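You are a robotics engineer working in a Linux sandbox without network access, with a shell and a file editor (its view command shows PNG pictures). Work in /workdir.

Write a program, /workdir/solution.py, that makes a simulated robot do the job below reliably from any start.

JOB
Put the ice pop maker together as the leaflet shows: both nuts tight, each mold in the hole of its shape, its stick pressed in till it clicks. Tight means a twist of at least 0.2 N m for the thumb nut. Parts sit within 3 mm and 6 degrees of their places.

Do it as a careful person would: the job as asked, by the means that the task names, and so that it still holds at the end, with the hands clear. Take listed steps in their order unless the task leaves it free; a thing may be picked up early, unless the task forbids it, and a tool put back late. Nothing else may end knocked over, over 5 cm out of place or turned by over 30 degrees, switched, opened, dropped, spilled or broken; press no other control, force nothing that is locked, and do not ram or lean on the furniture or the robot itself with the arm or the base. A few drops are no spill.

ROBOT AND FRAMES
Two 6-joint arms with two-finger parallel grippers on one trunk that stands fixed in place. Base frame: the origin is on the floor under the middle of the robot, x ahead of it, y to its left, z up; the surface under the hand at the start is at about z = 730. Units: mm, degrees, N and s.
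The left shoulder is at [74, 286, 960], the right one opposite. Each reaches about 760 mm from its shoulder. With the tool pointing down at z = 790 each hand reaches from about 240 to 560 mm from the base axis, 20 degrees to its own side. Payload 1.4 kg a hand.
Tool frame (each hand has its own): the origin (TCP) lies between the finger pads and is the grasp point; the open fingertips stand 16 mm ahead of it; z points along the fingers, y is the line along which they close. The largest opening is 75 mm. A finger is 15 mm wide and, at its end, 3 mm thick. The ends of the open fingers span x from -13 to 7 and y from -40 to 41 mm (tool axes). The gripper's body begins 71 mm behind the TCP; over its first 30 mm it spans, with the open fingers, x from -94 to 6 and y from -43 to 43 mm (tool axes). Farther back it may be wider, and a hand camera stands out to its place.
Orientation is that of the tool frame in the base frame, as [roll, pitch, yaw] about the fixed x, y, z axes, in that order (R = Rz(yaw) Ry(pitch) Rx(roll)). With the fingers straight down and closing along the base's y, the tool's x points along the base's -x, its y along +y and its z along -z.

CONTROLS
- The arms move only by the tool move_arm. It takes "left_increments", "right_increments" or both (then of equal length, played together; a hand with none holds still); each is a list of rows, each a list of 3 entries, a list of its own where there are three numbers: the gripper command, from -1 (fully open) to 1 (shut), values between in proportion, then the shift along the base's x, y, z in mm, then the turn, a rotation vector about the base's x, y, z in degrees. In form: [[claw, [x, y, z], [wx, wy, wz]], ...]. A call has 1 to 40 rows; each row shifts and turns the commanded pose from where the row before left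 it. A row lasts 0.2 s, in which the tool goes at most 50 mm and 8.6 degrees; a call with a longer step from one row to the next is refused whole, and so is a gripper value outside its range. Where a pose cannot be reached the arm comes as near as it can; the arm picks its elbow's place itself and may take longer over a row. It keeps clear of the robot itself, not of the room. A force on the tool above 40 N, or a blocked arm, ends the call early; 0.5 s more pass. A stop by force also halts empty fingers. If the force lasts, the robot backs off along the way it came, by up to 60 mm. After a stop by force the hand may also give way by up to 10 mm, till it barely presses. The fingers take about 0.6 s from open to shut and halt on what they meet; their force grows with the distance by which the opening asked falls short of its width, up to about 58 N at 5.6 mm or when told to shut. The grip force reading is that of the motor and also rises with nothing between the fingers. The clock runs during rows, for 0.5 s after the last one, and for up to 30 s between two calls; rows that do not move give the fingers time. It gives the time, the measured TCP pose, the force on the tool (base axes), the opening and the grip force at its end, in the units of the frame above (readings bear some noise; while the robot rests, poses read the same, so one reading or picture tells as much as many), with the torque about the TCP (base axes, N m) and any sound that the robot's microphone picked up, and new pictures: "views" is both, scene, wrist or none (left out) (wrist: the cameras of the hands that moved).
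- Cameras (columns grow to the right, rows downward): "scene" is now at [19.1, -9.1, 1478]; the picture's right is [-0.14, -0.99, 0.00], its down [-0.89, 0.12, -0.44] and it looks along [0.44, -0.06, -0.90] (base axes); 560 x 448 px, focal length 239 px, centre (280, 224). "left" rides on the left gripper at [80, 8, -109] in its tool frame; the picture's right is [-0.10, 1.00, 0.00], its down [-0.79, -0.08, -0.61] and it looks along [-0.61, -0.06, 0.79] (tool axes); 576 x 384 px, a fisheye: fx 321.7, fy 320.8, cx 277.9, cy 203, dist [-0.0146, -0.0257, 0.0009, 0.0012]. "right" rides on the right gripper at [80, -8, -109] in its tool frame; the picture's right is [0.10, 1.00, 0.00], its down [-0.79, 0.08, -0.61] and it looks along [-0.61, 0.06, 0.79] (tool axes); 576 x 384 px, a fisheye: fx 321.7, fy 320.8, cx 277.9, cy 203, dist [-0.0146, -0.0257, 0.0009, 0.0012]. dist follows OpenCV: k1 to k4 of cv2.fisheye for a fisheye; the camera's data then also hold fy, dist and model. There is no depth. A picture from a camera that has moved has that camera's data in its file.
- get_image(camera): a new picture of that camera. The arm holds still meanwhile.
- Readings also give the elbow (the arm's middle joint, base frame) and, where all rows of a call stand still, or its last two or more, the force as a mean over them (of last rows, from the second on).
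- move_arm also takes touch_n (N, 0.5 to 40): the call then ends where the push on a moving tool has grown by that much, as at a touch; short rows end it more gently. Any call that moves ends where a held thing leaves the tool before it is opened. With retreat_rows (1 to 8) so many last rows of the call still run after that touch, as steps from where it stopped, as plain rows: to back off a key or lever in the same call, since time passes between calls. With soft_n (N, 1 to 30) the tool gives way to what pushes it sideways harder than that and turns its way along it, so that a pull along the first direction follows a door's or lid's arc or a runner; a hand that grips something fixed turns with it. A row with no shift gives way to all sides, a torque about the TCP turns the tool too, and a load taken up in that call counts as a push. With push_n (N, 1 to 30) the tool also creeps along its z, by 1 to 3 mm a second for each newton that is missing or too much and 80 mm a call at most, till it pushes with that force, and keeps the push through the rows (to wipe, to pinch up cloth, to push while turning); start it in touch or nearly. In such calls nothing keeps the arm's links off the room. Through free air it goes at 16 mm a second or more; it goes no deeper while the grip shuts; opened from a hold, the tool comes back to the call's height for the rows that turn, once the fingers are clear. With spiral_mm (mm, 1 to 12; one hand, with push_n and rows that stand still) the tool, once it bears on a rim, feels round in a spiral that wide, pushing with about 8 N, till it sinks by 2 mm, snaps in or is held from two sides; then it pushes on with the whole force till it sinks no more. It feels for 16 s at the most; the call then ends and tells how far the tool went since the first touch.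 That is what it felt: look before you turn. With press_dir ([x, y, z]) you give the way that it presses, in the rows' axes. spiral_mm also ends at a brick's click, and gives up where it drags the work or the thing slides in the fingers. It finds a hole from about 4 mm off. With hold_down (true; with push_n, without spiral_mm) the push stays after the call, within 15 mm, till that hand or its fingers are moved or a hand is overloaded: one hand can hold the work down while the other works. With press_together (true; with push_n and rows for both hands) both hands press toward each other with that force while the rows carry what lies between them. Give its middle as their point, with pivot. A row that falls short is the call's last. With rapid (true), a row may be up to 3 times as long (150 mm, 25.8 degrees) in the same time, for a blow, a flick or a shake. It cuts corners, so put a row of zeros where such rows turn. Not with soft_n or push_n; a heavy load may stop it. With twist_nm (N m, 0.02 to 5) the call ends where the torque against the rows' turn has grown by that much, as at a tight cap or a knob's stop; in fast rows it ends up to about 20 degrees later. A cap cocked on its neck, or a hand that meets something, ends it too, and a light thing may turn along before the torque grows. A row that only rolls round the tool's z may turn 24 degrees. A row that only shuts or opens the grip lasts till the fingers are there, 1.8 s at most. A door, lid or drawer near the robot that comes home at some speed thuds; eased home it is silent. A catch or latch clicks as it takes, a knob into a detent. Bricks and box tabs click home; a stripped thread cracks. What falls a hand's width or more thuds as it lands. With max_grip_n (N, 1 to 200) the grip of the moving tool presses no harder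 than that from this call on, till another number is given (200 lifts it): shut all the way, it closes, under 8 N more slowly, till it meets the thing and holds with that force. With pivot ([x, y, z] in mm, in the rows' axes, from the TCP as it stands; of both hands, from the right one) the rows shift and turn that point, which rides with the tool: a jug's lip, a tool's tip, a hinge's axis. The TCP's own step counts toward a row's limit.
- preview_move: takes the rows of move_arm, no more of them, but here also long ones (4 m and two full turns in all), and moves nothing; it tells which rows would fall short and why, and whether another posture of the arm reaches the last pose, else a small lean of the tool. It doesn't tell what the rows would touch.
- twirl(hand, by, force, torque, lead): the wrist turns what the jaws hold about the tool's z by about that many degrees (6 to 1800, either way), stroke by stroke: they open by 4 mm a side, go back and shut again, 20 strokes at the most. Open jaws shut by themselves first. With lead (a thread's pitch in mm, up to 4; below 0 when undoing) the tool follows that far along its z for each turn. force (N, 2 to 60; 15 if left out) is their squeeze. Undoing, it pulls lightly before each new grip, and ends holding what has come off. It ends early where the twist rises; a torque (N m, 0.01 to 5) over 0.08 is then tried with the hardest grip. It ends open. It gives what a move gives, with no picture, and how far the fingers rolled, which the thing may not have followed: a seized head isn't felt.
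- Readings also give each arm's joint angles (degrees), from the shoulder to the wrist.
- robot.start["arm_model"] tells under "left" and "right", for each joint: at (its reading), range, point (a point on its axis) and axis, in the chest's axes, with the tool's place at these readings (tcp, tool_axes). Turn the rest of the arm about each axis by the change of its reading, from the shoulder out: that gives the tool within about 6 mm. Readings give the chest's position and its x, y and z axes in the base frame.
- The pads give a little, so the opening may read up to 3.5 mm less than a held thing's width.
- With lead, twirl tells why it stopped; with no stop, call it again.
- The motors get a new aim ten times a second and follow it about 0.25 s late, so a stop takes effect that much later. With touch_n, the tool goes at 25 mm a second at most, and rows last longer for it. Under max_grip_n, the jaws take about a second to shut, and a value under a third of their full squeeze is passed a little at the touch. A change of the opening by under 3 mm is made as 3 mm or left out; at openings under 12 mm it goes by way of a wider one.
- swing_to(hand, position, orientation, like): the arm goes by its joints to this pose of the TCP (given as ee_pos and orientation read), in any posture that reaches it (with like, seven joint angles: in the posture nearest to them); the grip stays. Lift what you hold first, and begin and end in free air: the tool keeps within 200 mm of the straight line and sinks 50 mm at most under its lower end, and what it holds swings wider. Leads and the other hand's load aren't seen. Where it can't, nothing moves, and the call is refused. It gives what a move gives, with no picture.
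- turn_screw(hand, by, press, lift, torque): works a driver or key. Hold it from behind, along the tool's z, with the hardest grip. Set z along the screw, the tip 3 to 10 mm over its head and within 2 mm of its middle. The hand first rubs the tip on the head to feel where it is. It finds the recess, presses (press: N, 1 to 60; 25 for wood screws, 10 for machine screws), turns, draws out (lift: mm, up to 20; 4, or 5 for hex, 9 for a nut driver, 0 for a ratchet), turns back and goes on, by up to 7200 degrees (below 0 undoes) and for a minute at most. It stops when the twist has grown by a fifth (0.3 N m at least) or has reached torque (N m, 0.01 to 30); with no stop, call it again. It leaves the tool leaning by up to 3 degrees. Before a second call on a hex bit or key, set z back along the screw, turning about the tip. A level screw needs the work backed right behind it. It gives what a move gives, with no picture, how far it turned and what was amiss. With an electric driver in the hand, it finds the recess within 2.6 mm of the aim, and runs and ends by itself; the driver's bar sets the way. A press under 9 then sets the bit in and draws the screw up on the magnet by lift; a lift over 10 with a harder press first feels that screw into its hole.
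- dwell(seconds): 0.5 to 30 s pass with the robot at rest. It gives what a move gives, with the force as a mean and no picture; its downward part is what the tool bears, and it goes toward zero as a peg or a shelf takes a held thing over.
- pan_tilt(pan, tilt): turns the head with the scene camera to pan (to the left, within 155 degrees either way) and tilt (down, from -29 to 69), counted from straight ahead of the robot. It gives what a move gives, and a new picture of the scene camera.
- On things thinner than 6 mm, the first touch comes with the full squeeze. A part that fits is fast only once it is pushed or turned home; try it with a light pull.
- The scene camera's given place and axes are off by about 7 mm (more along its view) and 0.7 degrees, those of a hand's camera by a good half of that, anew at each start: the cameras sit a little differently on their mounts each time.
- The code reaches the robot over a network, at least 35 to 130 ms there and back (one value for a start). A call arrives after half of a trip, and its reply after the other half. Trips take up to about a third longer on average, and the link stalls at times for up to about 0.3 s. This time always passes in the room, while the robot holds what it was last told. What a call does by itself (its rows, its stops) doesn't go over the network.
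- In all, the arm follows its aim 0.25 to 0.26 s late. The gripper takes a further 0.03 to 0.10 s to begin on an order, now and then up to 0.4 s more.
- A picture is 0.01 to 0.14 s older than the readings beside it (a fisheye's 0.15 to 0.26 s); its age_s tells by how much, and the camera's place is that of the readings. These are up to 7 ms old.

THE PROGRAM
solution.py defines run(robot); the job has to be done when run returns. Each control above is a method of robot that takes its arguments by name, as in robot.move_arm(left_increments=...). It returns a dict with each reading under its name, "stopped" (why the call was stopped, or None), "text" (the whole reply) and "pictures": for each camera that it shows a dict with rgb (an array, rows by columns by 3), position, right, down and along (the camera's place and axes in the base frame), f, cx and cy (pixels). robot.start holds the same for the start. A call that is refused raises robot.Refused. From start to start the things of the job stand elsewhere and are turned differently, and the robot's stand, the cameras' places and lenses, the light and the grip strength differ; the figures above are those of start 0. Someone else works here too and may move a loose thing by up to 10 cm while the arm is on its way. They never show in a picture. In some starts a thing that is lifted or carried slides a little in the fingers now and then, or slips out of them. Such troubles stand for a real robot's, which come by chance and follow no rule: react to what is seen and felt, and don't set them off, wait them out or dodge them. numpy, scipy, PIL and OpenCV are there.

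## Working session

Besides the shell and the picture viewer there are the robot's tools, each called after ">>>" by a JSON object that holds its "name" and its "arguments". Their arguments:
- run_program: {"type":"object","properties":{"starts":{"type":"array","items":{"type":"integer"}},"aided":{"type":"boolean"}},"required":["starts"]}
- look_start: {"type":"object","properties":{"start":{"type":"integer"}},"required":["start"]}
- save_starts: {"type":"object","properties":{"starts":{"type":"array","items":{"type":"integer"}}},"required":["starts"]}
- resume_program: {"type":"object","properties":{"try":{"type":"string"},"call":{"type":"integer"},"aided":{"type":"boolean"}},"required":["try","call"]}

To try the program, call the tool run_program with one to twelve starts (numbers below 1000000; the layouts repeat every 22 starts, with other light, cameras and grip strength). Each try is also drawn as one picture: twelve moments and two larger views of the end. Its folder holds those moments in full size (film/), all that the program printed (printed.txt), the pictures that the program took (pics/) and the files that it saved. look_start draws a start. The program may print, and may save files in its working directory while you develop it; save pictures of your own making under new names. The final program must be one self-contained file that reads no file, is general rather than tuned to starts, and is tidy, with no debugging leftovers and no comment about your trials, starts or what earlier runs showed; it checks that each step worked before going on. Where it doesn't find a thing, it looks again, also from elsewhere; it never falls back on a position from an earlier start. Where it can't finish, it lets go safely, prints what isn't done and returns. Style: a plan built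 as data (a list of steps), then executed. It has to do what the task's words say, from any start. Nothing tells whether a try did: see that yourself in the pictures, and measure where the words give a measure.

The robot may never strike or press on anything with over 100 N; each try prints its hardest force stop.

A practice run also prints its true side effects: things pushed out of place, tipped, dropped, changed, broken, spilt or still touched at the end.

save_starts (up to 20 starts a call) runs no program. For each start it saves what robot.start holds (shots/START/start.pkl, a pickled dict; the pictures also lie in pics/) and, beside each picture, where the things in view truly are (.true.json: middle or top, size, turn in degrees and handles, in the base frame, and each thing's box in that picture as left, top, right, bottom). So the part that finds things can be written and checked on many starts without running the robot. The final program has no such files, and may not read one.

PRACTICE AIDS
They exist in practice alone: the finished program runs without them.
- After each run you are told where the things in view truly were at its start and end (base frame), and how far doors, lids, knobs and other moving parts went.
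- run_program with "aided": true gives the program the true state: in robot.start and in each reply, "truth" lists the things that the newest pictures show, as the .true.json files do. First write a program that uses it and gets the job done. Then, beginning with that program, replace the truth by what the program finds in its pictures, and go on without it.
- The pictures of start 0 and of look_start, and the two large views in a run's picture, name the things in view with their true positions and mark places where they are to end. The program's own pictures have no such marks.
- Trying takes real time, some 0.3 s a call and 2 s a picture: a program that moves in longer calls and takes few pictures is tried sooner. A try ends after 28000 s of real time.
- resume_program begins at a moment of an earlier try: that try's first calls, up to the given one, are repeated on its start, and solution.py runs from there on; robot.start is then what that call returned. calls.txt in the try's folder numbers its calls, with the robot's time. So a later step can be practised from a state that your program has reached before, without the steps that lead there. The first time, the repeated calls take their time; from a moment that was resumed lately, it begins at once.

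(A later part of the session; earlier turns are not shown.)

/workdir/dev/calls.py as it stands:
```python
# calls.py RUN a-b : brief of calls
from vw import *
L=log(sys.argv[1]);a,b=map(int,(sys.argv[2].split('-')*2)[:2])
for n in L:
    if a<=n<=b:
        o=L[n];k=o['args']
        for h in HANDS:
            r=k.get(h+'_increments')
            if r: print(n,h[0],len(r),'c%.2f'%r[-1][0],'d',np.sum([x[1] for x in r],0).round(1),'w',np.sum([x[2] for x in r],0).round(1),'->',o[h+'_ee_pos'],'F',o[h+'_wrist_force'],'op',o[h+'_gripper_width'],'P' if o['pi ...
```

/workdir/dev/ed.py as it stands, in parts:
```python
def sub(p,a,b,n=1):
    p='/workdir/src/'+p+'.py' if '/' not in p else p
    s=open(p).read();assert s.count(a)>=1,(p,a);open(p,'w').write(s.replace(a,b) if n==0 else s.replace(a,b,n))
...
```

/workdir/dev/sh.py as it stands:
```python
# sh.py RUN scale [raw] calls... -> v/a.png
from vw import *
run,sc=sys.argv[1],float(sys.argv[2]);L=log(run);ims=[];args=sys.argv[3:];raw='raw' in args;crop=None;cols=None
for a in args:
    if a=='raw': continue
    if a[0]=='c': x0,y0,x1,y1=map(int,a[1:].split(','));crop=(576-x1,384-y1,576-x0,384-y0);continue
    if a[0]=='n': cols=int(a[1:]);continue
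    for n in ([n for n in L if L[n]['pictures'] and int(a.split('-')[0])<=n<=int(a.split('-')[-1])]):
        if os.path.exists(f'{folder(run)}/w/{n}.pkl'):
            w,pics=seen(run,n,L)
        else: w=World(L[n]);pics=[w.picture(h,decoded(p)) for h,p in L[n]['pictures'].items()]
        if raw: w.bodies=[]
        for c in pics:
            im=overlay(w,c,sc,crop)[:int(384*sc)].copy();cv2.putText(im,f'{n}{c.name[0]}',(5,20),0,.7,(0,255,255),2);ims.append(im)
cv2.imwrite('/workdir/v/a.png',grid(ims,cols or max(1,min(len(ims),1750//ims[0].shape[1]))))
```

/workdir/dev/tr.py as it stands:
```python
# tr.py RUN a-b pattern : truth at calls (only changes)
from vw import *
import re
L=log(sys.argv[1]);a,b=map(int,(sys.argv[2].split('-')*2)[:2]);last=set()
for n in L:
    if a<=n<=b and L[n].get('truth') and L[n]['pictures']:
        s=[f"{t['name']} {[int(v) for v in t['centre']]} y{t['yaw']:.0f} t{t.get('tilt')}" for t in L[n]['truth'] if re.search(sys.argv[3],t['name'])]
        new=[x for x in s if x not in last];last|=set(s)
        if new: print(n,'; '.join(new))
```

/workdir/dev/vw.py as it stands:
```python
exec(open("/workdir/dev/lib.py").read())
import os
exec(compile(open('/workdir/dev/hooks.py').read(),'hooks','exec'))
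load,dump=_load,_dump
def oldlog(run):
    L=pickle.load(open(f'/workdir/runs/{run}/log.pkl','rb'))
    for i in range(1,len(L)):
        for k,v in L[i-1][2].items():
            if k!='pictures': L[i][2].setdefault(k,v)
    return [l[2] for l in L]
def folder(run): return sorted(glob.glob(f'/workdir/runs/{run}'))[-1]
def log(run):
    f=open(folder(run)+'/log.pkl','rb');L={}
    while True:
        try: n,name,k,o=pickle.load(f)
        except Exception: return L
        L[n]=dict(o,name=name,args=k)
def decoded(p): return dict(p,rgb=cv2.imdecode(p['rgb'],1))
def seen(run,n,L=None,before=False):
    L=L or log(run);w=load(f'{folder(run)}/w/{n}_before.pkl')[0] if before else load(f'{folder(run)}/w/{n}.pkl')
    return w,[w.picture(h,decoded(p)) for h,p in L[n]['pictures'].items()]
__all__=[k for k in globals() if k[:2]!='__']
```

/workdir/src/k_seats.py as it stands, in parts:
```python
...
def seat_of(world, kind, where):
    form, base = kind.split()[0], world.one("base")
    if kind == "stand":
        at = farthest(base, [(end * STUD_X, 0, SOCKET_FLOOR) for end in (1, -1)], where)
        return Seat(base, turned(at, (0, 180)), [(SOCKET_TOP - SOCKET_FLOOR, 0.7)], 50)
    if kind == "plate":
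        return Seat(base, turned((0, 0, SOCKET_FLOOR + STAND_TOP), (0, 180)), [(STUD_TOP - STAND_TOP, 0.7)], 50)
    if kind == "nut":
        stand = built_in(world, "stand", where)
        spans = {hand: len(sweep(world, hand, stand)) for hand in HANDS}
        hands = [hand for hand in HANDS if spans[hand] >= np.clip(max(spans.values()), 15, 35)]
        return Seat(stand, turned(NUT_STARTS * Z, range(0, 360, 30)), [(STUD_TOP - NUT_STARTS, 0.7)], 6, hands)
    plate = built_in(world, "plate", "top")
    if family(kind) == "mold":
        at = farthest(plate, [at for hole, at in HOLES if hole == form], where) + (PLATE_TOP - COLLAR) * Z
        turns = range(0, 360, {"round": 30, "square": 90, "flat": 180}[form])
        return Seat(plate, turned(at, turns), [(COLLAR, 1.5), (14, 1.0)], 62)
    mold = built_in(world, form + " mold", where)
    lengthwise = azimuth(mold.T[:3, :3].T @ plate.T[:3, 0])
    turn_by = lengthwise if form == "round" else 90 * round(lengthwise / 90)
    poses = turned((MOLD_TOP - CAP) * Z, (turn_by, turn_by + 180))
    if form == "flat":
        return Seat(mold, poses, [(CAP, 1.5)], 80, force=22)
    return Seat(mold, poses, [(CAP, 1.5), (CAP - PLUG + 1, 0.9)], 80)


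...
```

```bash
cd /workdir; cat src/h_survey.py; cat dev/hooks.py dev/xall.py dev/build.py dev/dry.py
```

```text
# ------------------------------------------------------------------ the survey of the table

STANDING = np.array([6, 6, 0.3, 0.05, 0.05, 2])
COUNTS = {"plate": 1, **{kind: 2 for kind in sorted(PARTS, key=lambda kind: family(kind) != "mold")}}


def lattice(low, high, height, step=25):
    return block(np.arange(low[0], high[0], step), np.arange(low[1], high[1], step), (height,))


class Surveyor(Rig):
    """Finds the things on the table, and finds them again."""

    @contextlib.contextmanager
    def aloft(self, height):
        """Keeps the arms so far over the table, clear of things that are not yet found."""
        self.world.floor = TABLE + height
        try:
            yield
        finally:
            self.world.floor = TABLE

    def find_furniture(self):
        world, picture = self.world, self.overview()
        for body in [body for body in world.bodies if body.kind != "platform"]:
            world.remove(body)
        finder = Finder(world, [picture])

        def find(kind, around, reach, turns=12):
            T, _, share = finder.level(kind, around, reach, turns)
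            if share < 0.4:
                raise Failure(f"the {kind} is not seen")
            finder.paint(world.add(kind, T, STANDING * (1, 1, 10 if kind == "plate" else 1, 1, 1, 1)))
            return T[:3, 3]

        base = find("base", pose(rot(Z, 90), (450, 0, TABLE)), (220, 300))
        rack = find("rack", pose(at=base + (-50, -300, 0)), 130)
        board = find("board", pose(at=base + (-50, 300, 0)), 130)
        find("plate", pose(at=board + 20 * Z), 130)
        find("leaflet", pose(at=(rack + board) / 2 + 190 * X), 40, 5)
        world.fit([picture], world.bodies)
        world.table = np.array([rack[:2] - (190, 240), board[:2] + (200, 240)])
        return picture

    def free_of_things(self, points):
        for body in self.world.bodies:
            points = points[body.shape.distance(apply(invert(body.T), points), 5) > 4]
        return points

    def box(self, centre=np.zeros(3), reach=1000):
        """The corners of the room over the table within reach of a point."""
        low, high = self.world.table
        return (np.r_[np.maximum(centre[:2] - reach, low - 40), TABLE],
                np.r_[np.minimum(centre[:2] + reach, high + 40), TABLE + 170])

    def survey(self, *_):
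        world = self.world
        for hand in HANDS:
            self.open_to(hand, FULL_OPEN)
        pictures = [self.find_furniture()]
        rack, board = world.one("rack").T, world.one("board").T
        left = lattice(board[:2, 3] - (150, 170), board[:2, 3] + (140, 30), TABLE + 60)
        right = self.free_of_things(lattice(rack[:2, 3] - (205, 140), rack[:2, 3] + (140, 190), TABLE + 25))
        roof = apply(rack, np.repeat(RACK_HOLES, 4, 0) + 20 * Z)
        with self.aloft(125):
            pictures += self.scan("left", left, 4)
            pictures += self.scan("right", np.vstack([right, roof]), 6)
        self.collect(pictures, *self.box())
        unsure = [body for body in world.all("stick") if body.evidence < 200]
        if self.missing() or unsure:
            hidden = sum(in_sight(world, each.tool, right) for each in pictures[1:]) < 2
            pictures += self.scan("right", right[hidden | (CHANCE.random(len(right)) < 0.2)], 4, pictures, 170, 78)
            for body in unsure:
                world.remove(body)
            self.collect(pictures, *self.box())
        self.review()

    def missing(self):
        return [kind for kind, count in COUNTS.items() if len(self.world.all(kind)) < count]

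    def adopt(self, kind, T, pictures):
        body = self.world.add(kind, T, np.array([2, 2, 2, 2, 2, 4.0]))
        self.world.fit(pictures, [body], current=False)
        if kind == "nut":
            self.world.turn_up(pictures, body)
        return body

    def collect(self, pictures, low, high, former=()):
        """Adds the missing parts that the pictures show within a box, or where such a part was before."""
        world = self.world
        for picture in pictures:
            world.aim(picture)
        finder = Finder(world, pictures)
        holders = [world.one("rack").T @ pose(rot(Z, 90), (x, -80, BOARD_TOP)) for x in (0, 95)]
        for kind in self.missing():
            likely = [body.T for body in former if body.kind == kind] + holders * (kind == "stand")
            while kind in self.missing():
                finder.tune(kind)
                found = [finder.judge(kind, T) for T in likely]
                if kind != "stand" or not any(merit for _, merit in found):
                    found.append(finder.loose(kind, low, high))
                T, merit = max(found, key=lambda each: each[1])
                if not merit:
                    break
                finder.paint(self.adopt(kind, T, pictures))

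    def comb(self, centre, reach, most, height):
        """Pictures of a stretch of the table from several sides."""
        points = self.free_of_things(lattice(*self.box(centre, reach), TABLE + 30, min(reach / 6, 40)))
        pictures = []
        with self.aloft(height):
            for hand in HANDS:
                own = points[SIDE[hand] * points[:, 1] < 60]
                if len(own) > 0.3 * len(points):
                    pictures += self.scan(hand, own, most, flattest=60 if height > 100 else 78)
        return pictures

    def find_again(self, body):
        """Looks for a thing around the place where it was, ever more widely."""
        world = self.world
        riders = world.built() if body.kind == "base" else []
        if body.home or riders:
            world.shake(6)
        pictures = [self.overview()] + self.comb(body.centre, 120, 3, 125)
        world.fit(pictures, [body], current=False)
        if body.support > 0.55 and body.evidence > 40:
            body.doubted = False
        elif body.kind in COUNTS:
            world.remove(body)
            self.collect(pictures, *self.box(body.centre, 260), [body])
        else:
            T, _, share = Finder(world, pictures, [body]).level(body.kind, body.T, 130, 40)
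            if share < 0.4:
                raise Failure(f"the {body.kind} is not seen")
            for other in riders:
                other.T = T @ invert(body.T) @ other.T
            body.T, body.doubted = T, False
            world.loosen([body] + riders, STANDING)
            world.fit(pictures, [body] + riders, current=False)

    def review(self):
        """Finds again whatever is in doubt, and searches the whole table for what is missing."""
        for _ in range(8):
            doubted = [body for body in self.world.bodies if body.doubted and not body.arm]
            if doubted:
                self.find_again(max(doubted, key=lambda body: body.shape.radius))
        pictures = []
        for height in (125, 50):
            if self.missing():
                pictures += [self.overview()] + self.comb(np.zeros(3), 1000, 5, height)
                self.collect(pictures, *self.box())

    def expect_no_surprise(self):
        for body in self.world.bodies:
            if body.doubted:
                raise Failure(f"the {body.kind} is not where it was")
# ---- development hooks (not part of the final program)
import pickle as _pickle, time as _time, io as _io, os as _os, traceback as _tb
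np.set_printoptions(precision=2,suppress=True,linewidth=170)
_NAMED={**{'S:'+k:v for k,v in SHAPES.items()}}
class _P(_pickle.Pickler):
    def persistent_id(s,o):
        if isinstance(o,type) and globals().get(o.__name__) is o and o.__module__==World.__module__: return 'C:'+o.__name__
        if isinstance(o,Shape): return [k for k,v in _NAMED.items() if v is o][0]
        if isinstance(o,_Robot): return 'R'
    def reducer_override(s,o):
        t=type(o)
        if globals().get(t.__name__) is t and t.__module__==World.__module__ and not isinstance(o,(Shape,tuple)):
            return object.__new__,(t,),o.__dict__
        return NotImplemented
class _U(_pickle.Unpickler):
    def persistent_load(s,k): return None if k=='R' else globals()[k[2:]] if k[0]=='C' else _NAMED[k]
def _dump(o,f):
    d=o.__dict__.get('done') if isinstance(o,Job) else None
    if d: o.done=[PLAN.index(x) for x in d]
    _P(open(f,'wb')).dump(o)
    if d: o.done=d
def _load(f):
    o=_U(open(f,'rb')).load()
    if isinstance(o,Job): o.done=[PLAN[i] for i in o.done]
    for w in (o,getattr(o,'world',0),o[0] if isinstance(o,tuple) else 0):
        for b in getattr(w,'bodies',()): b.__dict__.setdefault('clicked',False)
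    return o
class _Robot:
    def __init__(s,r,n=0):
        s.r=r;s.start=r.start;s.Refused=r.Refused;s.n=n;s.f=open('log.pkl','wb');s.put('start',{},r.start);s.t=0
    def put(s,name,k,o):
        o=dict(o);o['pictures']={c:dict(p,rgb=cv2.imencode('.png',p['rgb'])[1]) for c,p in (o.get('pictures') or {}).items()}
        _pickle.dump((s.n,name,k,o),s.f);s.f.flush()
    def __getattr__(s,name):
        def f(**k):
            o=getattr(s.r,name)(**k);s.n+=1;s.put(name,k,o);s.t=o.get('time',s.t)
            if o.get('stopped'): print(f'  [{s.n}] stopped:',o['stopped'])
            if o.get('heard'): print(f'  [{s.n}] heard:',o['heard'],[o.get(h+'_wrist_force') for h in HANDS if h+'_increments' in k])
            for key in o:
                if 'out of reach' in key: print(f'  [{s.n}]',key,o[key])
            return o
        return f
def brief(b): return f'{b.kind} {b.centre.round(1)} z{b.T[:3,2].round(2)} x{b.T[:3,0].round(2)} sup {b.support:.2f}/{b.evidence:.0f}'
def overlay(w,c,sc=1.5,crop=None):
    im=cv2.resize(c.rgb[...,::-1].clip(0,255).astype(np.uint8),None,fx=sc,fy=sc,interpolation=cv2.INTER_CUBIC)
    for b in w.bodies:
        e=Edges(c,b.shape,b.T,[(o.shape,o.T) for o in w.bodies if o is not b])
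        for u,k in zip((c.pixels(apply(b.T,b.shape.points[e.index]))+.5)*sc-.5,e.by_colour): cv2.circle(im,tuple((u*16).astype(int).tolist()),14,(255,0,255) if k else (0,0,0),-1,cv2.LINE_AA,4)
    if crop is not None: im=im[int(crop[1]*sc):int(crop[3]*sc),int(crop[0]*sc):int(crop[2]*sc)]
    return im[::-1,::-1].copy() if c.name!='scene' else im
_look=Rig.look
def _look2(self,hand):
    _os.makedirs('w',exist_ok=True)
    pic=self.snap(hand);_dump((self.world,{}),f'w/{self.robot.n}_before.pkl')
    self.snap=lambda h:pic
    try: r=_look(self,hand)
    finally: del self.snap
    _dump(self.world,f'w/{self.robot.n}.pkl')
    low=[f'{b.kind} {b.support:.2f}/{b.evidence:.0f}{"?" if b.doubted else ""}' for b in self.world.bodies if b.doubted or b.support<.35 and b.evidence>(25 if b.kind in PARTS else 150)]
    if low: print(f'  [{self.robot.n}] low',low)
    return r
Rig.look=_look2
def _tilt(T): return round(math.degrees(math.acos(np.clip(-T[2,2],-1,1))))
def _trace(cls,name,before=None,after=None):
    f=getattr(cls,name)
    def g(s,*a,**k):
        if before: print(f'  [{s.robot.n}] {name}',before(s,*a,**k))
        r=f(s,*a,**k)
        if after: print(f'  [{s.robot.n}] {name} ->',after(s,r,*a,**k))
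        return r
    setattr(cls,name,g)
def _hold(b,h): return f'{b.kind} at {b.centre.round()} {h.hand} w{h.width:.0f} z{apply(h.T,PAD)[2]:.0f} t{_tilt(b.T@h.T)} c{h.cost:.1f}{" askew" if h.askew else ""} exit {h.exit and np.round(h.exit[-1])}'
_trace(Job,'pinch',lambda s,b,h:_hold(b,h),lambda s,r,b,h:f'opening {s.arms[h.hand].opening}')
_trace(Job,'take',None,lambda s,r,b,h:f'sup {b.support:.2f}/{b.evidence:.0f} off plan {np.concatenate(gap(invert(h.T),b.grip)).round(1)}')
_trace(Job,'hand_over',lambda s,b,l:apply(l.T,b.shape.centre).round(),lambda s,r,b,l:f'sup {b.support:.2f}/{b.evidence:.0f} off plan {np.concatenate(gap(invert(l.next.T),b.grip)).round(1)}')
_trace(Job,'put_down',lambda s,b,T:f'{b.kind} {T[:3,3].round()} {T[:3,2].round(1)}',lambda s,r,b,T:brief(b))
_trace(Job,'insert',lambda s,b,seat,T:f't{_tilt(seat.parent.T@T@invert(b.grip))}',lambda s,r,b,seat,T:np.round(misfit(b,seat),1))
_trace(Job,'set_in',None,lambda s,r,b,seat,T:f'{np.round(misfit(b,seat),1)} sup {b.support:.2f}/{b.evidence:.0f}')
_trace(Job,'feel_for',None,lambda s,r,b,z:f'{b.centre[2]-z:.1f} {s.reply[b.arm.hand+"_wrist_force"]}')
_trace(Job,'drive',None,lambda s,r,b,h,w,d,f:f'{b.kind} depth {d:.0f} force {r} clicked {b.clicked}')
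_trace(Job,'lay_aside',lambda s,b:brief(b))
_trace(Job,'find_again',lambda s,b:brief(b))
_trace(Job,'adopt',None,lambda s,r,*a:brief(r)+(f' bore {r.bore:.1f}' if r.kind=='nut' else ''))
_trace(Job,'drag',lambda s,b,k,by:by,lambda s,r,b,*a:brief(b))
_trace(Job,'pressing',None,lambda s,r,b,si,f:f'{r[0]} t{_tilt(b.T@r[1])} w{r[2]}')
_trace(Job,'press_home',None,lambda s,r,b,seat:f'{np.round(misfit(b,seat),1)}')
_trace(Job,'tighten',lambda s,h,st,p:f'sweep {len(p)}',lambda s,r,*a:r)
_attempt=Job.attempt
def _attempt2(s,step,count):
    checkpoint(s,f'{describe(step)} #{count}');r=_attempt(s,step,count)
    if not r: s.fails=s.__dict__.get('fails',0)+1
    if s.__dict__.get('fails',0)>MAXFAILS: raise RuntimeError('too many failures')
    return r
Job.attempt=_attempt2
MAXFAILS=14
def carry_on(job,stop=99):
    left=job.execute([s for s in PLAN if s.stage<=stop])
    if left: job.finish()
    checkpoint(job,'end');say('left',[describe(s) for s in left][:3],'fails',job.__dict__.get('fails',0),'t',job.robot.t)
def checkpoint(job,tag=''):
    _os.makedirs('w',exist_ok=True);_dump(job,f'w/job{job.robot.n}.pkl');print(f'== [{job.robot.n}] t={job.robot.t} cpu={_time.process_time():.0f} {tag}')
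def resumed(robot,folder,n):
    job=_load(f'/workdir/runs/{folder}/w/job{n}.pkl');job.robot=_Robot(robot,n);return job
def rep(job,h,tag=''):
    o=job.reply;a=job.arms[h];s,r=gap(a.reading,job.aims[h])
    print(f'[{job.robot.n}]',tag,h,'T',a.T[:3,3],'lag',s,r,'F',o[h+'_wrist_force'],o[h+'_torque'],'w',o[h+'_gripper_width'],o[h+'_grip_force'])
import sys as _sys
def quiet():
    _sys.stdout=open('out.txt','w',buffering=1)
def say(*a): print(*a);print(*a,file=_sys.__stdout__ if False else _OUT)
_OUT=_sys.stdout
def guarded(f):
    def run(robot):
        global _OUT
        _OUT=_sys.stdout;quiet()
        try: f(robot)
        except Exception: print(_tb.format_exc());say(_tb.format_exc()[-200:])
        finally: _sys.stdout=_OUT
    return run
@guarded
def run(robot):
    carry_on(Job(_Robot(robot)))
import glob,sys
src='\n\n'.join(open(f).read() for f in sorted(glob.glob('/workdir/src/*.py')))
if len(sys.argv)>1: src+='\n\n'+open('/workdir/dev/hooks.py').read()+'\n\n'+open(sys.argv[1]).read()
open('/workdir/solution.py','w').write(src)
# dry.py N...: the whole plan on a surveyed world with a kinematic robot and no pictures
from vw import *
import vw,io,contextlib
from vw import _hold,_tilt
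class Fake:
    class Refused(Exception): pass
    def __init__(s,w):
        s.w=w;s.T={h:w.arms[h].reading for h in HANDS};s.op={h:75. for h in HANDS};s.n=0;s.t=0;s.width={h:0 for h in HANDS};s.start=s.reply()
    def reply(s,**k):
        o=dict(stopped=None,time=s.t,**k)
        for h in HANDS:
            o[h+'_ee_pos']=s.T[h][:3,3].tolist();o[h+'_orientation']=Rotation.from_matrix(s.T[h][:3,:3]).as_euler('xyz',degrees=True).tolist();o[h+'_gripper_width']=s.op[h];o[h+'_torque']=[0,0,.4];o[h+'_wrist_force']=[0,0,0]
        return o
    def move_arm(s,**k):
        s.n+=1;s.t+=.6
        for h in [h for h in HANDS if h+'_increments' in k]:
            for c,d,w in k[h+'_increments']:
                m=3 if k.get('rapid') else 1
                if norm(d)>50*m or norm(w)>8.6*m: raise s.Refused('long row')
                T=pose(turn(w)@s.T[h][:3,:3],s.T[h][:3,3]+d);s.t+=.2;s.op[h]=max((1-c)*37.5,s.width[h] if c>.99 else 0)
                if joints(h,T)[1]<-8: print('   OUT OF REACH',joints(h,T)[0].round());return s.reply(**{'out of reach':1})
                s.T[h]=T
        return s.reply()
vw.FRICTION[:]=0
class Dry(Job):
    def __init__(s,w):
        s.robot=Fake(w);s.reply=s.robot.start;s.world=w;s.arms=w.arms;s.aims={h:a.reading for h,a in w.arms.items()};s.openings={h:75 for h in HANDS};s.looks={h:9 for h in HANDS};s.notes=[]
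    def look(s,hand): return []
    def confirm(s,body,hand): pass
    def review(s): pass
    def survey(s,*_): pass
    def scan(s,*a,**k): return []
    def pinch(s,b,h):
        s.robot.width[h.hand]=h.width;s.notes.append(f'{h.hand[0]}w{h.width:.0f}t{_tilt(b.T@h.T)}c{h.cost:.1f}{"A" if h.askew else ""}');super().pinch(b,h)
    def put_down(s,b,T): s.notes.append('shelf');super().put_down(b,T);b.T=T
    def hand_over(s,b,l): s.notes.append('over');super().hand_over(b,l)
    def set_in(s,b,seat,T):
        hand=b.arm.hand;s.notes.append(f'>{seat.parent.kind[:4]} t{_tilt(seat.parent.T@T@invert(b.grip))}');s.insert(b,seat,T);s.slide(hand,seat.parent.T@T@invert(b.grip));s.let_go(hand);b.T=seat.parent.T@T
    def drive(s,b,hand,way,depth,forces):
        if not b.arm: b.clicked=True
        else: s.slide(hand,shifted(s.arms[hand].T,-min(depth,misfit(b,seat_of(s.world,b.kind,min(s.world.all('flat mold'),key=lambda m:norm(m.centre-b.centre)).home))[1])*Z))
        return 20
    def pressing(s,*a):
        r=super().pressing(*a);s.notes.append(f'P{r[0][0]}t{_tilt(a[0].T@r[1])}');return r
    def screw_down(s,nut,seat,hand):
        s.notes.append(f'sweep{len(sweep(s.world,hand,seat.parent))}');s.let_go(hand);nut.T=seat.parent.T@pose(at=NUT_ENDS*Z)
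    def attempt(s,step,count):
        s.notes=[];t=time.time();buf=io.StringIO()
        with contextlib.redirect_stdout(buf): r=vw._attempt(s,step,count)
        bad=[l for l in buf.getvalue().split('\n') if l and not l.startswith('  [')]
        line=f'{describe(step)}: {" ".join(s.notes)}'+(f' ({time.time()-t:.0f}s)' if time.time()-t>15 else '')
        costs=[float(x.split("c")[1].strip("A")) for x in s.notes if x[1]=='w' and 'c' in x]
        if VERBOSE or bad or max(costs+[0])>4.5: print(' ',line,'|',[b.split(': ')[-1][:60] for b in bad][:2] or '',flush=True)
        if not r and os.environ.get('DUMP'): dump(s.world,f'/tmp/fail{s.name}_{describe(step).replace(" ","_")}.pkl')
        return r
import vw as _v
VERBOSE=os.environ.get('V');_v.ATTEMPTS=int(os.environ.get('A',3))
if __name__=='__main__':
  for n in sys.argv[1:]:
    w=load(f'worlds/{n}.pkl');job=Dry(w);job.name=n;job.done=[];t=time.time();print('layout',n,flush=True)
    left=job.execute(PLAN);print('  LEFT',[describe(s) for s in left][:6],f'cpu {time.time()-t:.0f} sim {job.robot.t:.0f}',flush=True)
```

```bash
cd /workdir/dev; cat ed.py; python3 - <<'E'
from ed import *
sub('k_seats','force=22','force=26')
E
cd /workdir; python3 dev/build.py dev/xall.py; cd dev; export OMP_NUM_THREADS=1 OPENBLAS_NUM_THREADS=1; (DUMP=1 nohup nice python3 dry.py 6 7 8 9 10 11 13 19 1 2 4 5 > /tmp/dry_a.txt 2>&1 &) ; echo started
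```

```text
def sub(p,a,b,n=1):
    p='/workdir/src/'+p+'.py' if '/' not in p else p
    s=open(p).read();assert s.count(a)>=1,(p,a);open(p,'w').write(s.replace(a,b) if n==0 else s.replace(a,b,n))
def cut(p,a,b,new):
    p='/workdir/src/'+p+'.py' if '/' not in p else p
    s=open(p).read();i=s.index(a);j=s.index(b,i) if b else len(s);open(p,'w').write(s[:i]+new+s[j:])
started
```

>>> {"name": "run_program", "arguments": {"starts": [1,2,3,5,18], "aided": true}}

```text
start 1: the program ran to its end; ended at 1994 s after 900 calls; force stops 0; side effects: pop mold round on the floor; picture: runs/028_start1/film.png
truly, at the start (base frame, mm): freezer base middle [490.0, -65.0, 747.0], turned -90.0 degrees; end stand middle [440.0, -450.0, 782.0], turned -90.0 degrees; end stand middle [535.0, -450.0, 782.0], turned -90.0 degrees; mold plate middle [440.0, 310.0, 761.0], turned 0.0 degrees; round mold middle [350.0, 200.0, 782.0], turned 0.0 degrees; round mold middle [350.0, 138.0, 782.0], turned 0.0 degrees; square mold middle [440.0, 200.0, 782.0], turned 0.0 degrees; square mold middle [440.0, 138.0, 782.0], turned 0.0 degrees; flat mold middle [530.0, 200.0, 782.0], turned 0.0 degrees; flat mold middle [530.0, 138.0, 782.0], turned 0.0 degrees; thumb nut middle [344.0, -421.0, 747.0], turned 93.0 degrees; thumb nut middle [282.0, -386.0, 744.0], turned -65.0 degrees; round pop stick middle [297.0, -236.0, 762.0], turned 90.0 degrees; round pop stick middle [365.0, -355.0, 800.0], turned -90.0 degrees; square pop stick middle [515.0, -355.0, 800.0], turned -90.0 degrees; square pop stick middle [365.0, -280.0, 800.0], turned -90.0 degrees
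truly, at the end (base frame, mm): freezer base middle [441.0, -60.0, 747.0], turned -86.0 degrees; end stand middle [448.0, -177.0, 794.0], turned -87.0 degrees; mold plate middle [441.0, -59.0, 831.0], turned -86.0 degrees; round mold middle [268.0, 72.0, 21.0], turned 35.0 degrees; round mold middle [488.0, -122.0, 797.0], turned -63.0 degrees; square mold middle [397.0, -62.0, 797.0], turned 4.0 degrees; square mold middle [484.0, -56.0, 797.0], turned 94.0 degrees; flat mold middle [479.0, 10.0, 797.0], turned -86.0 degrees; flat mold middle [402.0, -128.0, 797.0], turned -86.0 degrees; thumb nut middle [448.0, -177.0, 834.0], turned -91.0 degrees; thumb nut middle [433.0, 58.0, 834.0], turned -57.0 degrees; round pop stick middle [297.0, -236.0, 762.0], turned 90.0 degrees; round pop stick middle [365.0, -355.0, 800.0], turned -90.0 degrees; square pop stick middle [515.0, -355.0, 800.0], turned -90.0 degrees; square pop stick middle [365.0, -280.0, 800.0], turned -90.0 degrees; flat pop stick middle [515.0, -280.0, 800.0], turned -90.0 degrees
left ['place near round mold', 'plug far round stick', 'plug far square stick'] fails 7 t 1993.7

start 2: the program ran to its end; ended at 1790 s after 956 calls; force stops 0; side effects: none; picture: runs/028_start2/film.png
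truly, at the start (base frame, mm): freezer base middle [490.0, -65.0, 747.0], turned -90.0 degrees; end stand middle [440.0, -450.0, 782.0], turned -90.0 degrees; end stand middle [535.0, -450.0, 782.0], turned -90.0 degrees; mold plate middle [440.0, 310.0, 761.0], turned 0.0 degrees; round mold middle [350.0, 200.0, 782.0], turned 0.0 degrees; round mold middle [350.0, 138.0, 782.0], turned 0.0 degrees; square mold middle [440.0, 200.0, 782.0], turned 0.0 degrees; square mold middle [453.0, 124.0, 782.0], turned 109.0 degrees; flat mold middle [530.0, 200.0, 782.0], turned 0.0 degrees; flat mold middle [530.0, 138.0, 782.0], turned 0.0 degrees; thumb nut middle [308.0, -341.0, 747.0], turned 151.0 degrees; thumb nut middle [317.0, -444.0, 747.0], turned -65.0 degrees; round pop stick middle [440.0, -280.0, 800.0], turned -90.0 degrees; round pop stick middle [365.0, -355.0, 800.0], turned -90.0 degrees; square pop stick middle [515.0, -355.0, 800.0], turned -90.0 degrees; square pop stick middle [279.0, -252.0, 752.0], turned -149.0 degrees
truly, at the end (base frame, mm): freezer base middle [438.0, -58.0, 747.0], turned -86.0 degrees; end stand middle [431.0, 59.0, 794.0], turned -87.0 degrees; end stand middle [447.0, -176.0, 794.0], turned -87.0 degrees; mold plate middle [439.0, -58.0, 831.0], turned -86.0 degrees; round mold middle [391.0, 4.0, 797.0], turned -25.0 degrees; round mold middle [486.0, -120.0, 797.0], turned -26.0 degrees; square mold middle [396.0, -62.0, 797.0], turned 4.0 degrees; square mold middle [482.0, -55.0, 797.0], turned -176.0 degrees; flat mold middle [477.0, 11.0, 797.0], turned -86.0 degrees; flat mold middle [402.0, -127.0, 797.0], turned -86.0 degrees; thumb nut middle [431.0, 59.0, 834.0], turned -65.0 degrees; thumb nut middle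 [447.0, -176.0, 834.0], turned 74.0 degrees; round pop stick middle [391.0, 4.0, 834.0], turned -88.0 degrees; round pop stick middle [486.0, -120.0, 834.0], turned 94.0 degrees; square pop stick middle [482.0, -55.0, 834.0], turned 92.0 degrees; square pop stick middle [396.0, -62.0, 834.0], turned -86.0 degrees
left [] fails 1 t 1790.4

start 3: the program ran to its end; ended at 2109 s after 1135 calls; force stops 0; side effects: none; picture: runs/028_start3/film.png
truly, at the start (base frame, mm): freezer base middle [562.0, -61.0, 747.0], turned -88.0 degrees; end stand middle [540.0, -450.0, 782.0], turned -90.0 degrees; end stand middle [635.0, -450.0, 782.0], turned -90.0 degrees; mold plate middle [540.0, 310.0, 761.0], turned 0.0 degrees; round mold middle [450.0, 200.0, 782.0], turned 0.0 degrees; round mold middle [427.0, 118.0, 782.0], turned -92.0 degrees; square mold middle [540.0, 200.0, 782.0], turned 0.0 degrees; square mold middle [540.0, 138.0, 782.0], turned 0.0 degrees; flat mold middle [630.0, 200.0, 782.0], turned 0.0 degrees; flat mold middle [630.0, 138.0, 782.0], turned 0.0 degrees; thumb nut middle [383.0, -475.0, 744.0], turned 150.0 degrees; thumb nut middle [414.0, -338.0, 747.0], turned 18.0 degrees; round pop stick middle [470.0, -440.0, 762.0], turned 83.0 degrees; round pop stick middle [465.0, -355.0, 800.0], turned -90.0 degrees; square pop stick middle [615.0, -355.0, 800.0], turned -90.0 degrees; square pop stick middle [358.0, -275.0, 753.0], turned 175.0 degrees
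truly, at the end (base frame, mm): freezer base middle [436.0, -72.0, 747.0], turned -96.0 degrees; end stand middle [424.0, -189.0, 794.0], turned -97.0 degrees; mold plate middle [437.0, -71.0, 831.0], turned -96.0 degrees; round mold middle [400.0, -2.0, 797.0], turned -74.0 degrees; round mold middle [473.0, -141.0, 797.0], turned -104.0 degrees; square mold middle [479.0, -75.0, 797.0], turned -6.0 degrees; square mold middle [394.0, -67.0, 797.0], turned -6.0 degrees; flat mold middle [486.0, -9.0, 797.0], turned -95.0 degrees; flat mold middle [388.0, -133.0, 797.0], turned -97.0 degrees; thumb nut middle [424.0, -189.0, 834.0], turned -85.0 degrees; thumb nut middle [449.0, 46.0, 834.0], turned -41.0 degrees; round pop stick middle [400.0, -2.0, 834.0], turned -94.0 degrees; round pop stick middle [473.0, -141.0, 834.0], turned 85.0 degrees; square pop stick middle [479.0, -75.0, 834.0], turned -96.0 degrees; square pop stick middle [394.0, -67.0, 834.0], turned -98.0 degrees; flat pop stick middle [486.0, -10.0, 834.0], turned 85.0 degrees
left [] fails 0 t 2108.7

start 5: the program ran to its end; ended at 1919 s after 1010 calls; force stops 0; side effects: none; picture: runs/028_start5/film.png
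truly, at the start (base frame, mm): freezer base middle [440.0, -15.0, 747.0], turned -90.0 degrees; end stand middle [390.0, -400.0, 782.0], turned -90.0 degrees; end stand middle [485.0, -400.0, 782.0], turned -90.0 degrees; mold plate middle [390.0, 360.0, 761.0], turned 0.0 degrees; round mold middle [300.0, 250.0, 782.0], turned 0.0 degrees; round mold middle [294.0, 167.0, 782.0], turned 41.0 degrees; square mold middle [390.0, 250.0, 782.0], turned 0.0 degrees; square mold middle [370.0, 166.0, 782.0], turned 11.0 degrees; flat mold middle [480.0, 250.0, 782.0], turned 0.0 degrees; flat mold middle [480.0, 188.0, 782.0], turned 0.0 degrees; thumb nut middle [235.0, -310.0, 744.0], turned -105.0 degrees; thumb nut middle [239.0, -371.0, 745.0], turned -49.0 degrees; round pop stick middle [390.0, -230.0, 800.0], turned -90.0 degrees; round pop stick middle [328.0, -446.0, 762.0], turned -63.0 degrees; square pop stick middle [465.0, -305.0, 800.0], turned -90.0 degrees; square pop stick middle [315.0, -230.0, 800.0], turned -90.0 degrees
truly, at the end (base frame, mm): freezer base middle [440.0, -15.0, 747.0], turned -90.0 degrees; end stand middle [440.0, -133.0, 794.0], turned -90.0 degrees; end stand middle [440.0, 103.0, 794.0], turned -91.0 degrees; mold plate middle [440.0, -15.0, 831.0], turned -90.0 degrees; round mold middle [397.0, 50.0, 797.0], turned -90.0 degrees; round mold middle [483.0, -81.0, 797.0], turned -59.0 degrees; square mold middle [483.0, -15.0, 797.0], turned 0.0 degrees; square mold middle [397.0, -15.0, 797.0], turned 0.0 degrees; flat mold middle [483.0, 51.0, 797.0], turned -88.0 degrees; flat mold middle [398.0, -82.0, 797.0], turned -90.0 degrees; thumb nut middle [440.0, -133.0, 834.0], turned -111.0 degrees; thumb nut middle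 [440.0, 103.0, 834.0], turned 119.0 degrees; round pop stick middle [483.0, -81.0, 834.0], turned -89.0 degrees; round pop stick middle [397.0, 50.0, 834.0], turned -90.0 degrees; square pop stick middle [397.0, -15.0, 834.0], turned 91.0 degrees; square pop stick middle [483.0, -15.0, 834.0], turned -89.0 degrees
left [] fails 4 t 1918.5

start 18: the program ran to its end; ended at 1805 s after 973 calls; force stops 0; side effects: none; picture: runs/028_start18/film.png
truly, at the start (base frame, mm): freezer base middle [440.0, -15.0, 747.0], turned -90.0 degrees; end stand middle [390.0, -400.0, 782.0], turned -90.0 degrees; end stand middle [485.0, -400.0, 782.0], turned -90.0 degrees; mold plate middle [390.0, 360.0, 761.0], turned 0.0 degrees; round mold middle [300.0, 250.0, 782.0], turned 0.0 degrees; round mold middle [331.0, 176.0, 782.0], turned -91.0 degrees; square mold middle [390.0, 250.0, 782.0], turned 0.0 degrees; square mold middle [390.0, 188.0, 782.0], turned 0.0 degrees; flat mold middle [480.0, 250.0, 782.0], turned 0.0 degrees; flat mold middle [480.0, 188.0, 782.0], turned 0.0 degrees; thumb nut middle [315.0, -370.0, 747.0], turned -90.0 degrees; thumb nut middle [324.0, -421.0, 747.0], turned 177.0 degrees; round pop stick middle [246.0, -223.0, 762.0], turned -119.0 degrees; round pop stick middle [272.0, -290.0, 799.0], turned -131.0 degrees; square pop stick middle [465.0, -305.0, 800.0], turned -90.0 degrees; square pop stick middle [257.0, -374.0, 760.0], turned -83.0 degrees
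truly, at the end (base frame, mm): freezer base middle [440.0, -15.0, 747.0], turned -90.0 degrees; end stand middle [440.0, -133.0, 794.0], turned -91.0 degrees; mold plate middle [440.0, -15.0, 831.0], turned -90.0 degrees; round mold middle [397.0, 52.0, 797.0], turned -60.0 degrees; round mold middle [483.0, -80.0, 797.0], turned 179.0 degrees; square mold middle [483.0, -15.0, 797.0], turned 0.0 degrees; square mold middle [397.0, -15.0, 797.0], turned -90.0 degrees; flat mold middle [483.0, 51.0, 797.0], turned -90.0 degrees; flat mold middle [397.0, -82.0, 797.0], turned -90.0 degrees; thumb nut middle [440.0, 103.0, 834.0], turned -167.0 degrees; thumb nut middle [440.0, -133.0, 834.0], turned 26.0 degrees; round pop stick middle [397.0, 52.0, 834.0], turned -89.0 degrees; round pop stick middle [483.0, -80.0, 834.0], turned -90.0 degrees; square pop stick middle [483.0, -15.0, 834.0], turned -90.0 degrees; square pop stick middle [397.0, -15.0, 834.0], turned -91.0 degrees; flat pop stick middle [483.0, 51.0, 834.0], turned -90.0 degrees
left [] fails 1 t 1805.0
```

```bash
cat /tmp/dry_a.txt; cd /workdir; grep -v ' low \[' runs/028_start1/out.txt | cut -c1-200 | tail -70
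```

```text
layout 6
  screw left nut:  (19s) | ['no way is found to bring the nut to its place']
  screw left nut:  (22s) | ['no way is found to bring the nut to its place']
  screw left nut:  (20s) | ['no way is found to bring the nut to its place']
  LEFT ['screw left nut', 'place far round mold', 'place far square mold', 'place far flat mold', 'place near round mold', 'place near square mold'] cpu 96 sim 156
layout 7
  LEFT [] cpu 143 sim 784
layout 8
  LEFT [] cpu 92 sim 844
layout 9
  screw left nut: rw25t29c4.8A shelf lw25t0c1.4 sweep58 (22s) | 
  LEFT [] cpu 85 sim 761
layout 10
  LEFT [] cpu 58 sim 754
layout 11
  plug near round stick: rw3t32c6.8A over lw11t44c0.4 >roun t15 Plt20 | 
  LEFT [] cpu 106 sim 792
layout 13
  LEFT [] cpu 79 sim 799
layout 19
  LEFT [] cpu 112 sim 823
layout 1
  LEFT [] cpu 39 sim 749
layout 2
  screw left nut: rw25t15c4.7A shelf lw25t0c1.0 sweep59 | 
  LEFT [] cpu 76 sim 796
layout 4
  LEFT [] cpu 50 sim 790
layout 5
  LEFT [] cpu 77 sim 801
  [241] insert t1
  [258] feel_for -> 2.7 [1.7, -1.0, 4.5]
  [271] feel_for -> -3.4 [1.3, -0.4, 0.0]
  [272] insert -> [ 0.4 -0.2  0.7]
  [323] stopped: stopped in row 22 (left hand): the torque grew by the amount asked; the commanded pose is now the measured one
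  [325] tighten sweep 58
  [335] tighten -> True
== [338] t=743.6 cpu=58 place far round mold #0
  [338] pinch round mold at [352. 138. 783.] right w40 z87 t30 c0.1 exit [ 0.  0. 25.]
  [349] pinch -> opening 38.8
  [352] take -> sup 0.61/117 off plan [-0.4  0.5  0.1  0.3 -0.1 -0.3]
  [352] insert t30
  [360] feel_for -> -4.4 [0.4, 0.0, 0.0]
  [372] feel_for -> -4.4 [0.4, 1.4, -0.9]
  [373] insert -> [1.  2.2 0.3]
  [377] set_in -> [ 0.5 -0.1  0.1] sup 0.77/113
== [377] t=809.8 cpu=61 place far square mold #0
  [377] pinch square mold at [441. 138. 783.] left w36 z87 t45 c0.2 exit [ 0.  0. 25.]
  [388] pinch -> opening 35.3
  [391] take -> sup 0.51/104 off plan [ 4.3 -1.3 -1.2  1.1  1.7 -0.6]
  [391] insert t47
  [406] feel_for -> -7.4 [1.5, -1.1, -0.7]
  [408] insert -> [0.2 0.2 0.3]
  [412] set_in -> [ 0.8 -0.2  0.3] sup 0.69/100
== [412] t=866.5 cpu=63 place far flat mold #0
  [412] pinch flat mold at [532. 199. 782.] left w26 z87 t30 c0.1 exit [ 0.  0. 25.]
  [418] pinch -> opening 25.5
  [421] take -> sup 0.70/141 off plan [ 1.5  1.3 -0.8 -1.   0.3  0.2]
  [421] insert t30
  [435] insert -> [ 1.  -0.2  0.2]
  [439] set_in -> [0.2 0.1 0. ] sup 0.86/127
== [439] t=908.1 cpu=65 place near round mold #0
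  [439] pinch round mold at [352. 200. 782.] left w40 z87 t15 c0.0 exit [ 0.  0. 25.]
  [446] pinch -> opening 39.1
  [449] take -> sup 0.65/130 off plan [ 1.7  1.9 -1.5 -1.4  0.5  0.3]
  [449] insert t16
  [450] stopped: stopped in row 6 (left hand): the held thing left the tool; the commanded pose is now the measured one
place near round mold, attempt 1: the round mold has slipped out of the left hand
  [451] heard: thud [[-0.7, 0.7, -1.0]]
  [452] find_again round mold [324.6 145.5 750. ] z[ 0.08 -0.05  1.  ] x[ 0.72  0.7  -0.03] sup 0.65/130
== [506] t=1057.2 cpu=84 place near round mold #1
place near round mold, attempt 2: no round mold is found
== [552] t=1169.6 cpu=98 place near square mold #0
  [552] pinch square mold at [442. 200. 782.] left w36 z87 t30 c0.2 exit [ 0.  0. 25.]
  [562] pinch -> opening 35.3
  [565] take -> sup 0.68/145 off plan [-1.1 -0.4  1.9  0.6 -0.3 -0.2]
  [565] insert t30
  [580] feel_for -> -3.7 [0.6, -1.5, -0.7]
  [581] insert -> [0.6 3.8 0.2]
  [585] set_in -> [ 0.4 -0.1  0.1] sup 0.79/149
== [585] t=1228.2 cpu=99 place near flat mold #0
  [585] pinch flat mold at [531. 138. 782.] left w26 z87 t30 c0.1 exit [ 0.  0. 25.]
  [595] pinch -> opening 25.5
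  [598] take -> sup 0.69/136 off plan [ 0.2 -0.5  0.4  0.2  0.3 -0. ]
  [598] insert t30
  [617] feel_for -> -6.8 [1.5, -1.9, -0.7]
  [619] insert -> [ 1.  -0.1  0.4]
  [623] set_in -> [0.3 0.1 0.4] sup 0.85/126
== [623] t=1283.6 cpu=101 place near round mold #2
place near round mold, attempt 3: no round mold is found
== [669] t=1391.7 cpu=113 place near round mold #3
place near round mold, attempt 4: no round mold is found
== [715] t=1499.6 cpu=127 place near round mold #4
place near round mold, attempt 5: no round mold is found
== [761] t=1616.2 cpu=141 place near round mold #5
place near round mold, attempt 6: no round mold is found
== [807] t=1738.7 cpu=158 place near round mold #6
place near round mold, attempt 7: no round mold is found
== [900] t=1993.7 cpu=189 end
left ['place near round mold', 'plug far round stick', 'plug far square stick'] fails 7 t 1993.7
```

```bash
cd /workdir; for s in 2 5 18; do echo "--- $s"; grep -v ' low \[' runs/028_start$s/out.txt | grep -B8 'attempt [0-9]' | cut -c1-200; done
```

```text
--- 2
  [380] pinch -> opening 38.4
  [383] take -> sup 0.62/132 off plan [ 1.1  0.2 -0.7 -0.1  0.1 -0.2]
  [383] insert t30
  [400] feel_for -> -0.6 [0.3, -1.0, -1.0]
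  [407] insert -> [ 1.8 -0.5  0.6]
  [411] set_in -> [0.8 0.  0.2] sup 0.72/118
== [411] t=915.1 cpu=91 place far square mold #0
  [411] pinch square mold at [453. 126. 782.] right w36 z87 t30 c0.3 exit [ 0.  0. 25.]
place far square mold, attempt 1: the square mold is not between the fingers
--- 5
== [26] t=57.2 cpu=35 place left stand #0
  [26] pinch stand at [ 484. -399.  781.] right w12 z56 t30 c0.1 exit [ 0.  0. 25.]
  [33] pinch -> opening 11.1
  [36] take -> sup 0.69/62 off plan [-0.4 -0.2 -1.2 -0.7  0.1 -0.9]
  [36] insert t30
  [48] feel_for -> -4.1 [-0.2, -2.7, -0.3]
  [54] feel_for -> 3.5 [0.0, 0.2, -0.5]
  [54] insert -> [2.3 6.5 0.2]
place left stand, attempt 1: the stand does not sit in its place
--
  [236] tighten sweep 58
  [247] tighten -> True
== [250] t=557.4 cpu=77 screw left nut #0
  [250] pinch nut at [ 238. -369.  745.] right w25 z11 t11 c1.1 exit [ 0.  0. 25.]
  [256] pinch -> opening 28.1
  [259] take -> sup 0.50/36 off plan [-3.3 -1.1  0.  -0.1  2.6  0.8]
  [259] hand_over [443.  51. 911.]
  [261] pinch nut at [446.  53. 909.] left w25 z14 t62 c3.8 exit None
screw left nut, attempt 1: the nut has moved
== [263] t=587.3 cpu=80 screw left nut #1
  [263] hand_over [383. -40. 900.]
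  [266] pinch nut at [383. -39. 898.] left w25 z14 t48 c3.8 exit None
screw left nut, attempt 2: the nut is not between the fingers
== [277] t=614.5 cpu=81 screw left nut #2
  [277] hand_over [374.  30. 896.]
  [280] pinch nut at [373.  30. 898.] left w25 z14 t46 c3.1 exit None
screw left nut, attempt 3: the nut is not between the fingers
--- 18
== [26] t=57.4 cpu=31 draw near base #0
== [26] t=57.4 cpu=31 stand up sticks #0
== [26] t=57.4 cpu=35 place left stand #0
  [26] pinch stand at [ 485. -394.  781.] right w12 z56 t30 c0.1 exit [ 0.  0. 25.]
  [32] pinch -> opening 11.1
  [35] take -> sup 0.69/74 off plan [ 1.4  0.4 -1.4 -0.2 -0.4  0.4]
  [35] insert t30
  [46] insert -> [1.7 1.3 0.5]
place left stand, attempt 1: the stand does not sit in its place
```

```bash
cd /workdir/dev; python3 calls.py 028_start1 446-452; python3 tr.py 028_start1 440-470 'round mold' | head -30; python3 sh.py 028_start1 0.8 n3 449 452 453 ; ls ../runs/028_start1 ../runs/028_start1/film
```

```text
446 l 2 c1.00 d [0. 0. 0.] w [0. 0. 0.] -> [351.5, 198.3, 831.7] F [0.0, -0.9, 0.1] op 39.1   
447 l 2 c1.00 d [ 0.5 -0.2  9.2] w [-0.1 -0.3 -0. ] -> [348.6, 199.6, 836.2] F [-0.5, 1.0, -1.8] op 39.1   
448 l 3 c1.00 d [ 1.  -1.1 20.5] w [-0.2 -0.4 -0.1] -> [350.8, 198.3, 857.6] F [0.2, -0.6, -0.9] op 39.1   
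449 l 1 c1.00 d [0. 0. 0.] w [0. 0. 0.] -> [350.8, 198.4, 857.6] F [0.3, 0.0, -1.0] op 39.1 P  
450 l 16 c1.00 d [  37.8 -196.7   72.7] w [ -4.8   3.6 -69.4] -> [326.8, 141.9, 916.7] F [-0.1, 0.0, 0.4] op 0.0   stopped in row 6 (left hand): 
451 l 1 c1.00 d [0. 0. 0.] w [0. 0. 0.] -> [326.8, 141.9, 916.6] F [-0.7, 0.7, -1.0] op 0.0  thud 
452 l 2 c0.63 d [0. 0. 0.] w [0. 0. 0.] -> [326.9, 142.0, 916.6] F [-0.1, -0.4, -0.2] op 14.1   
441 round mold [350, 200, 782] y0 t0; round mold [487, -122, 797] y-63 t0
449 round mold [350, 199, 808] y0 t1
454 round mold [268, 72, 21] y35 t84
../runs/028_start1:
calls.txt
film
film.png
log.pkl
out.txt
pics
printed.txt
solution.py
w

../runs/028_start1/film:
00_0s.png
01_47s.png
02_151s.png
03_270s.png
04_426s.png
05_656s.png
06_934s.png
07_1069s.png
08_1253s.png
09_1510s.png
10_1752s.png
11_1994s.png
```

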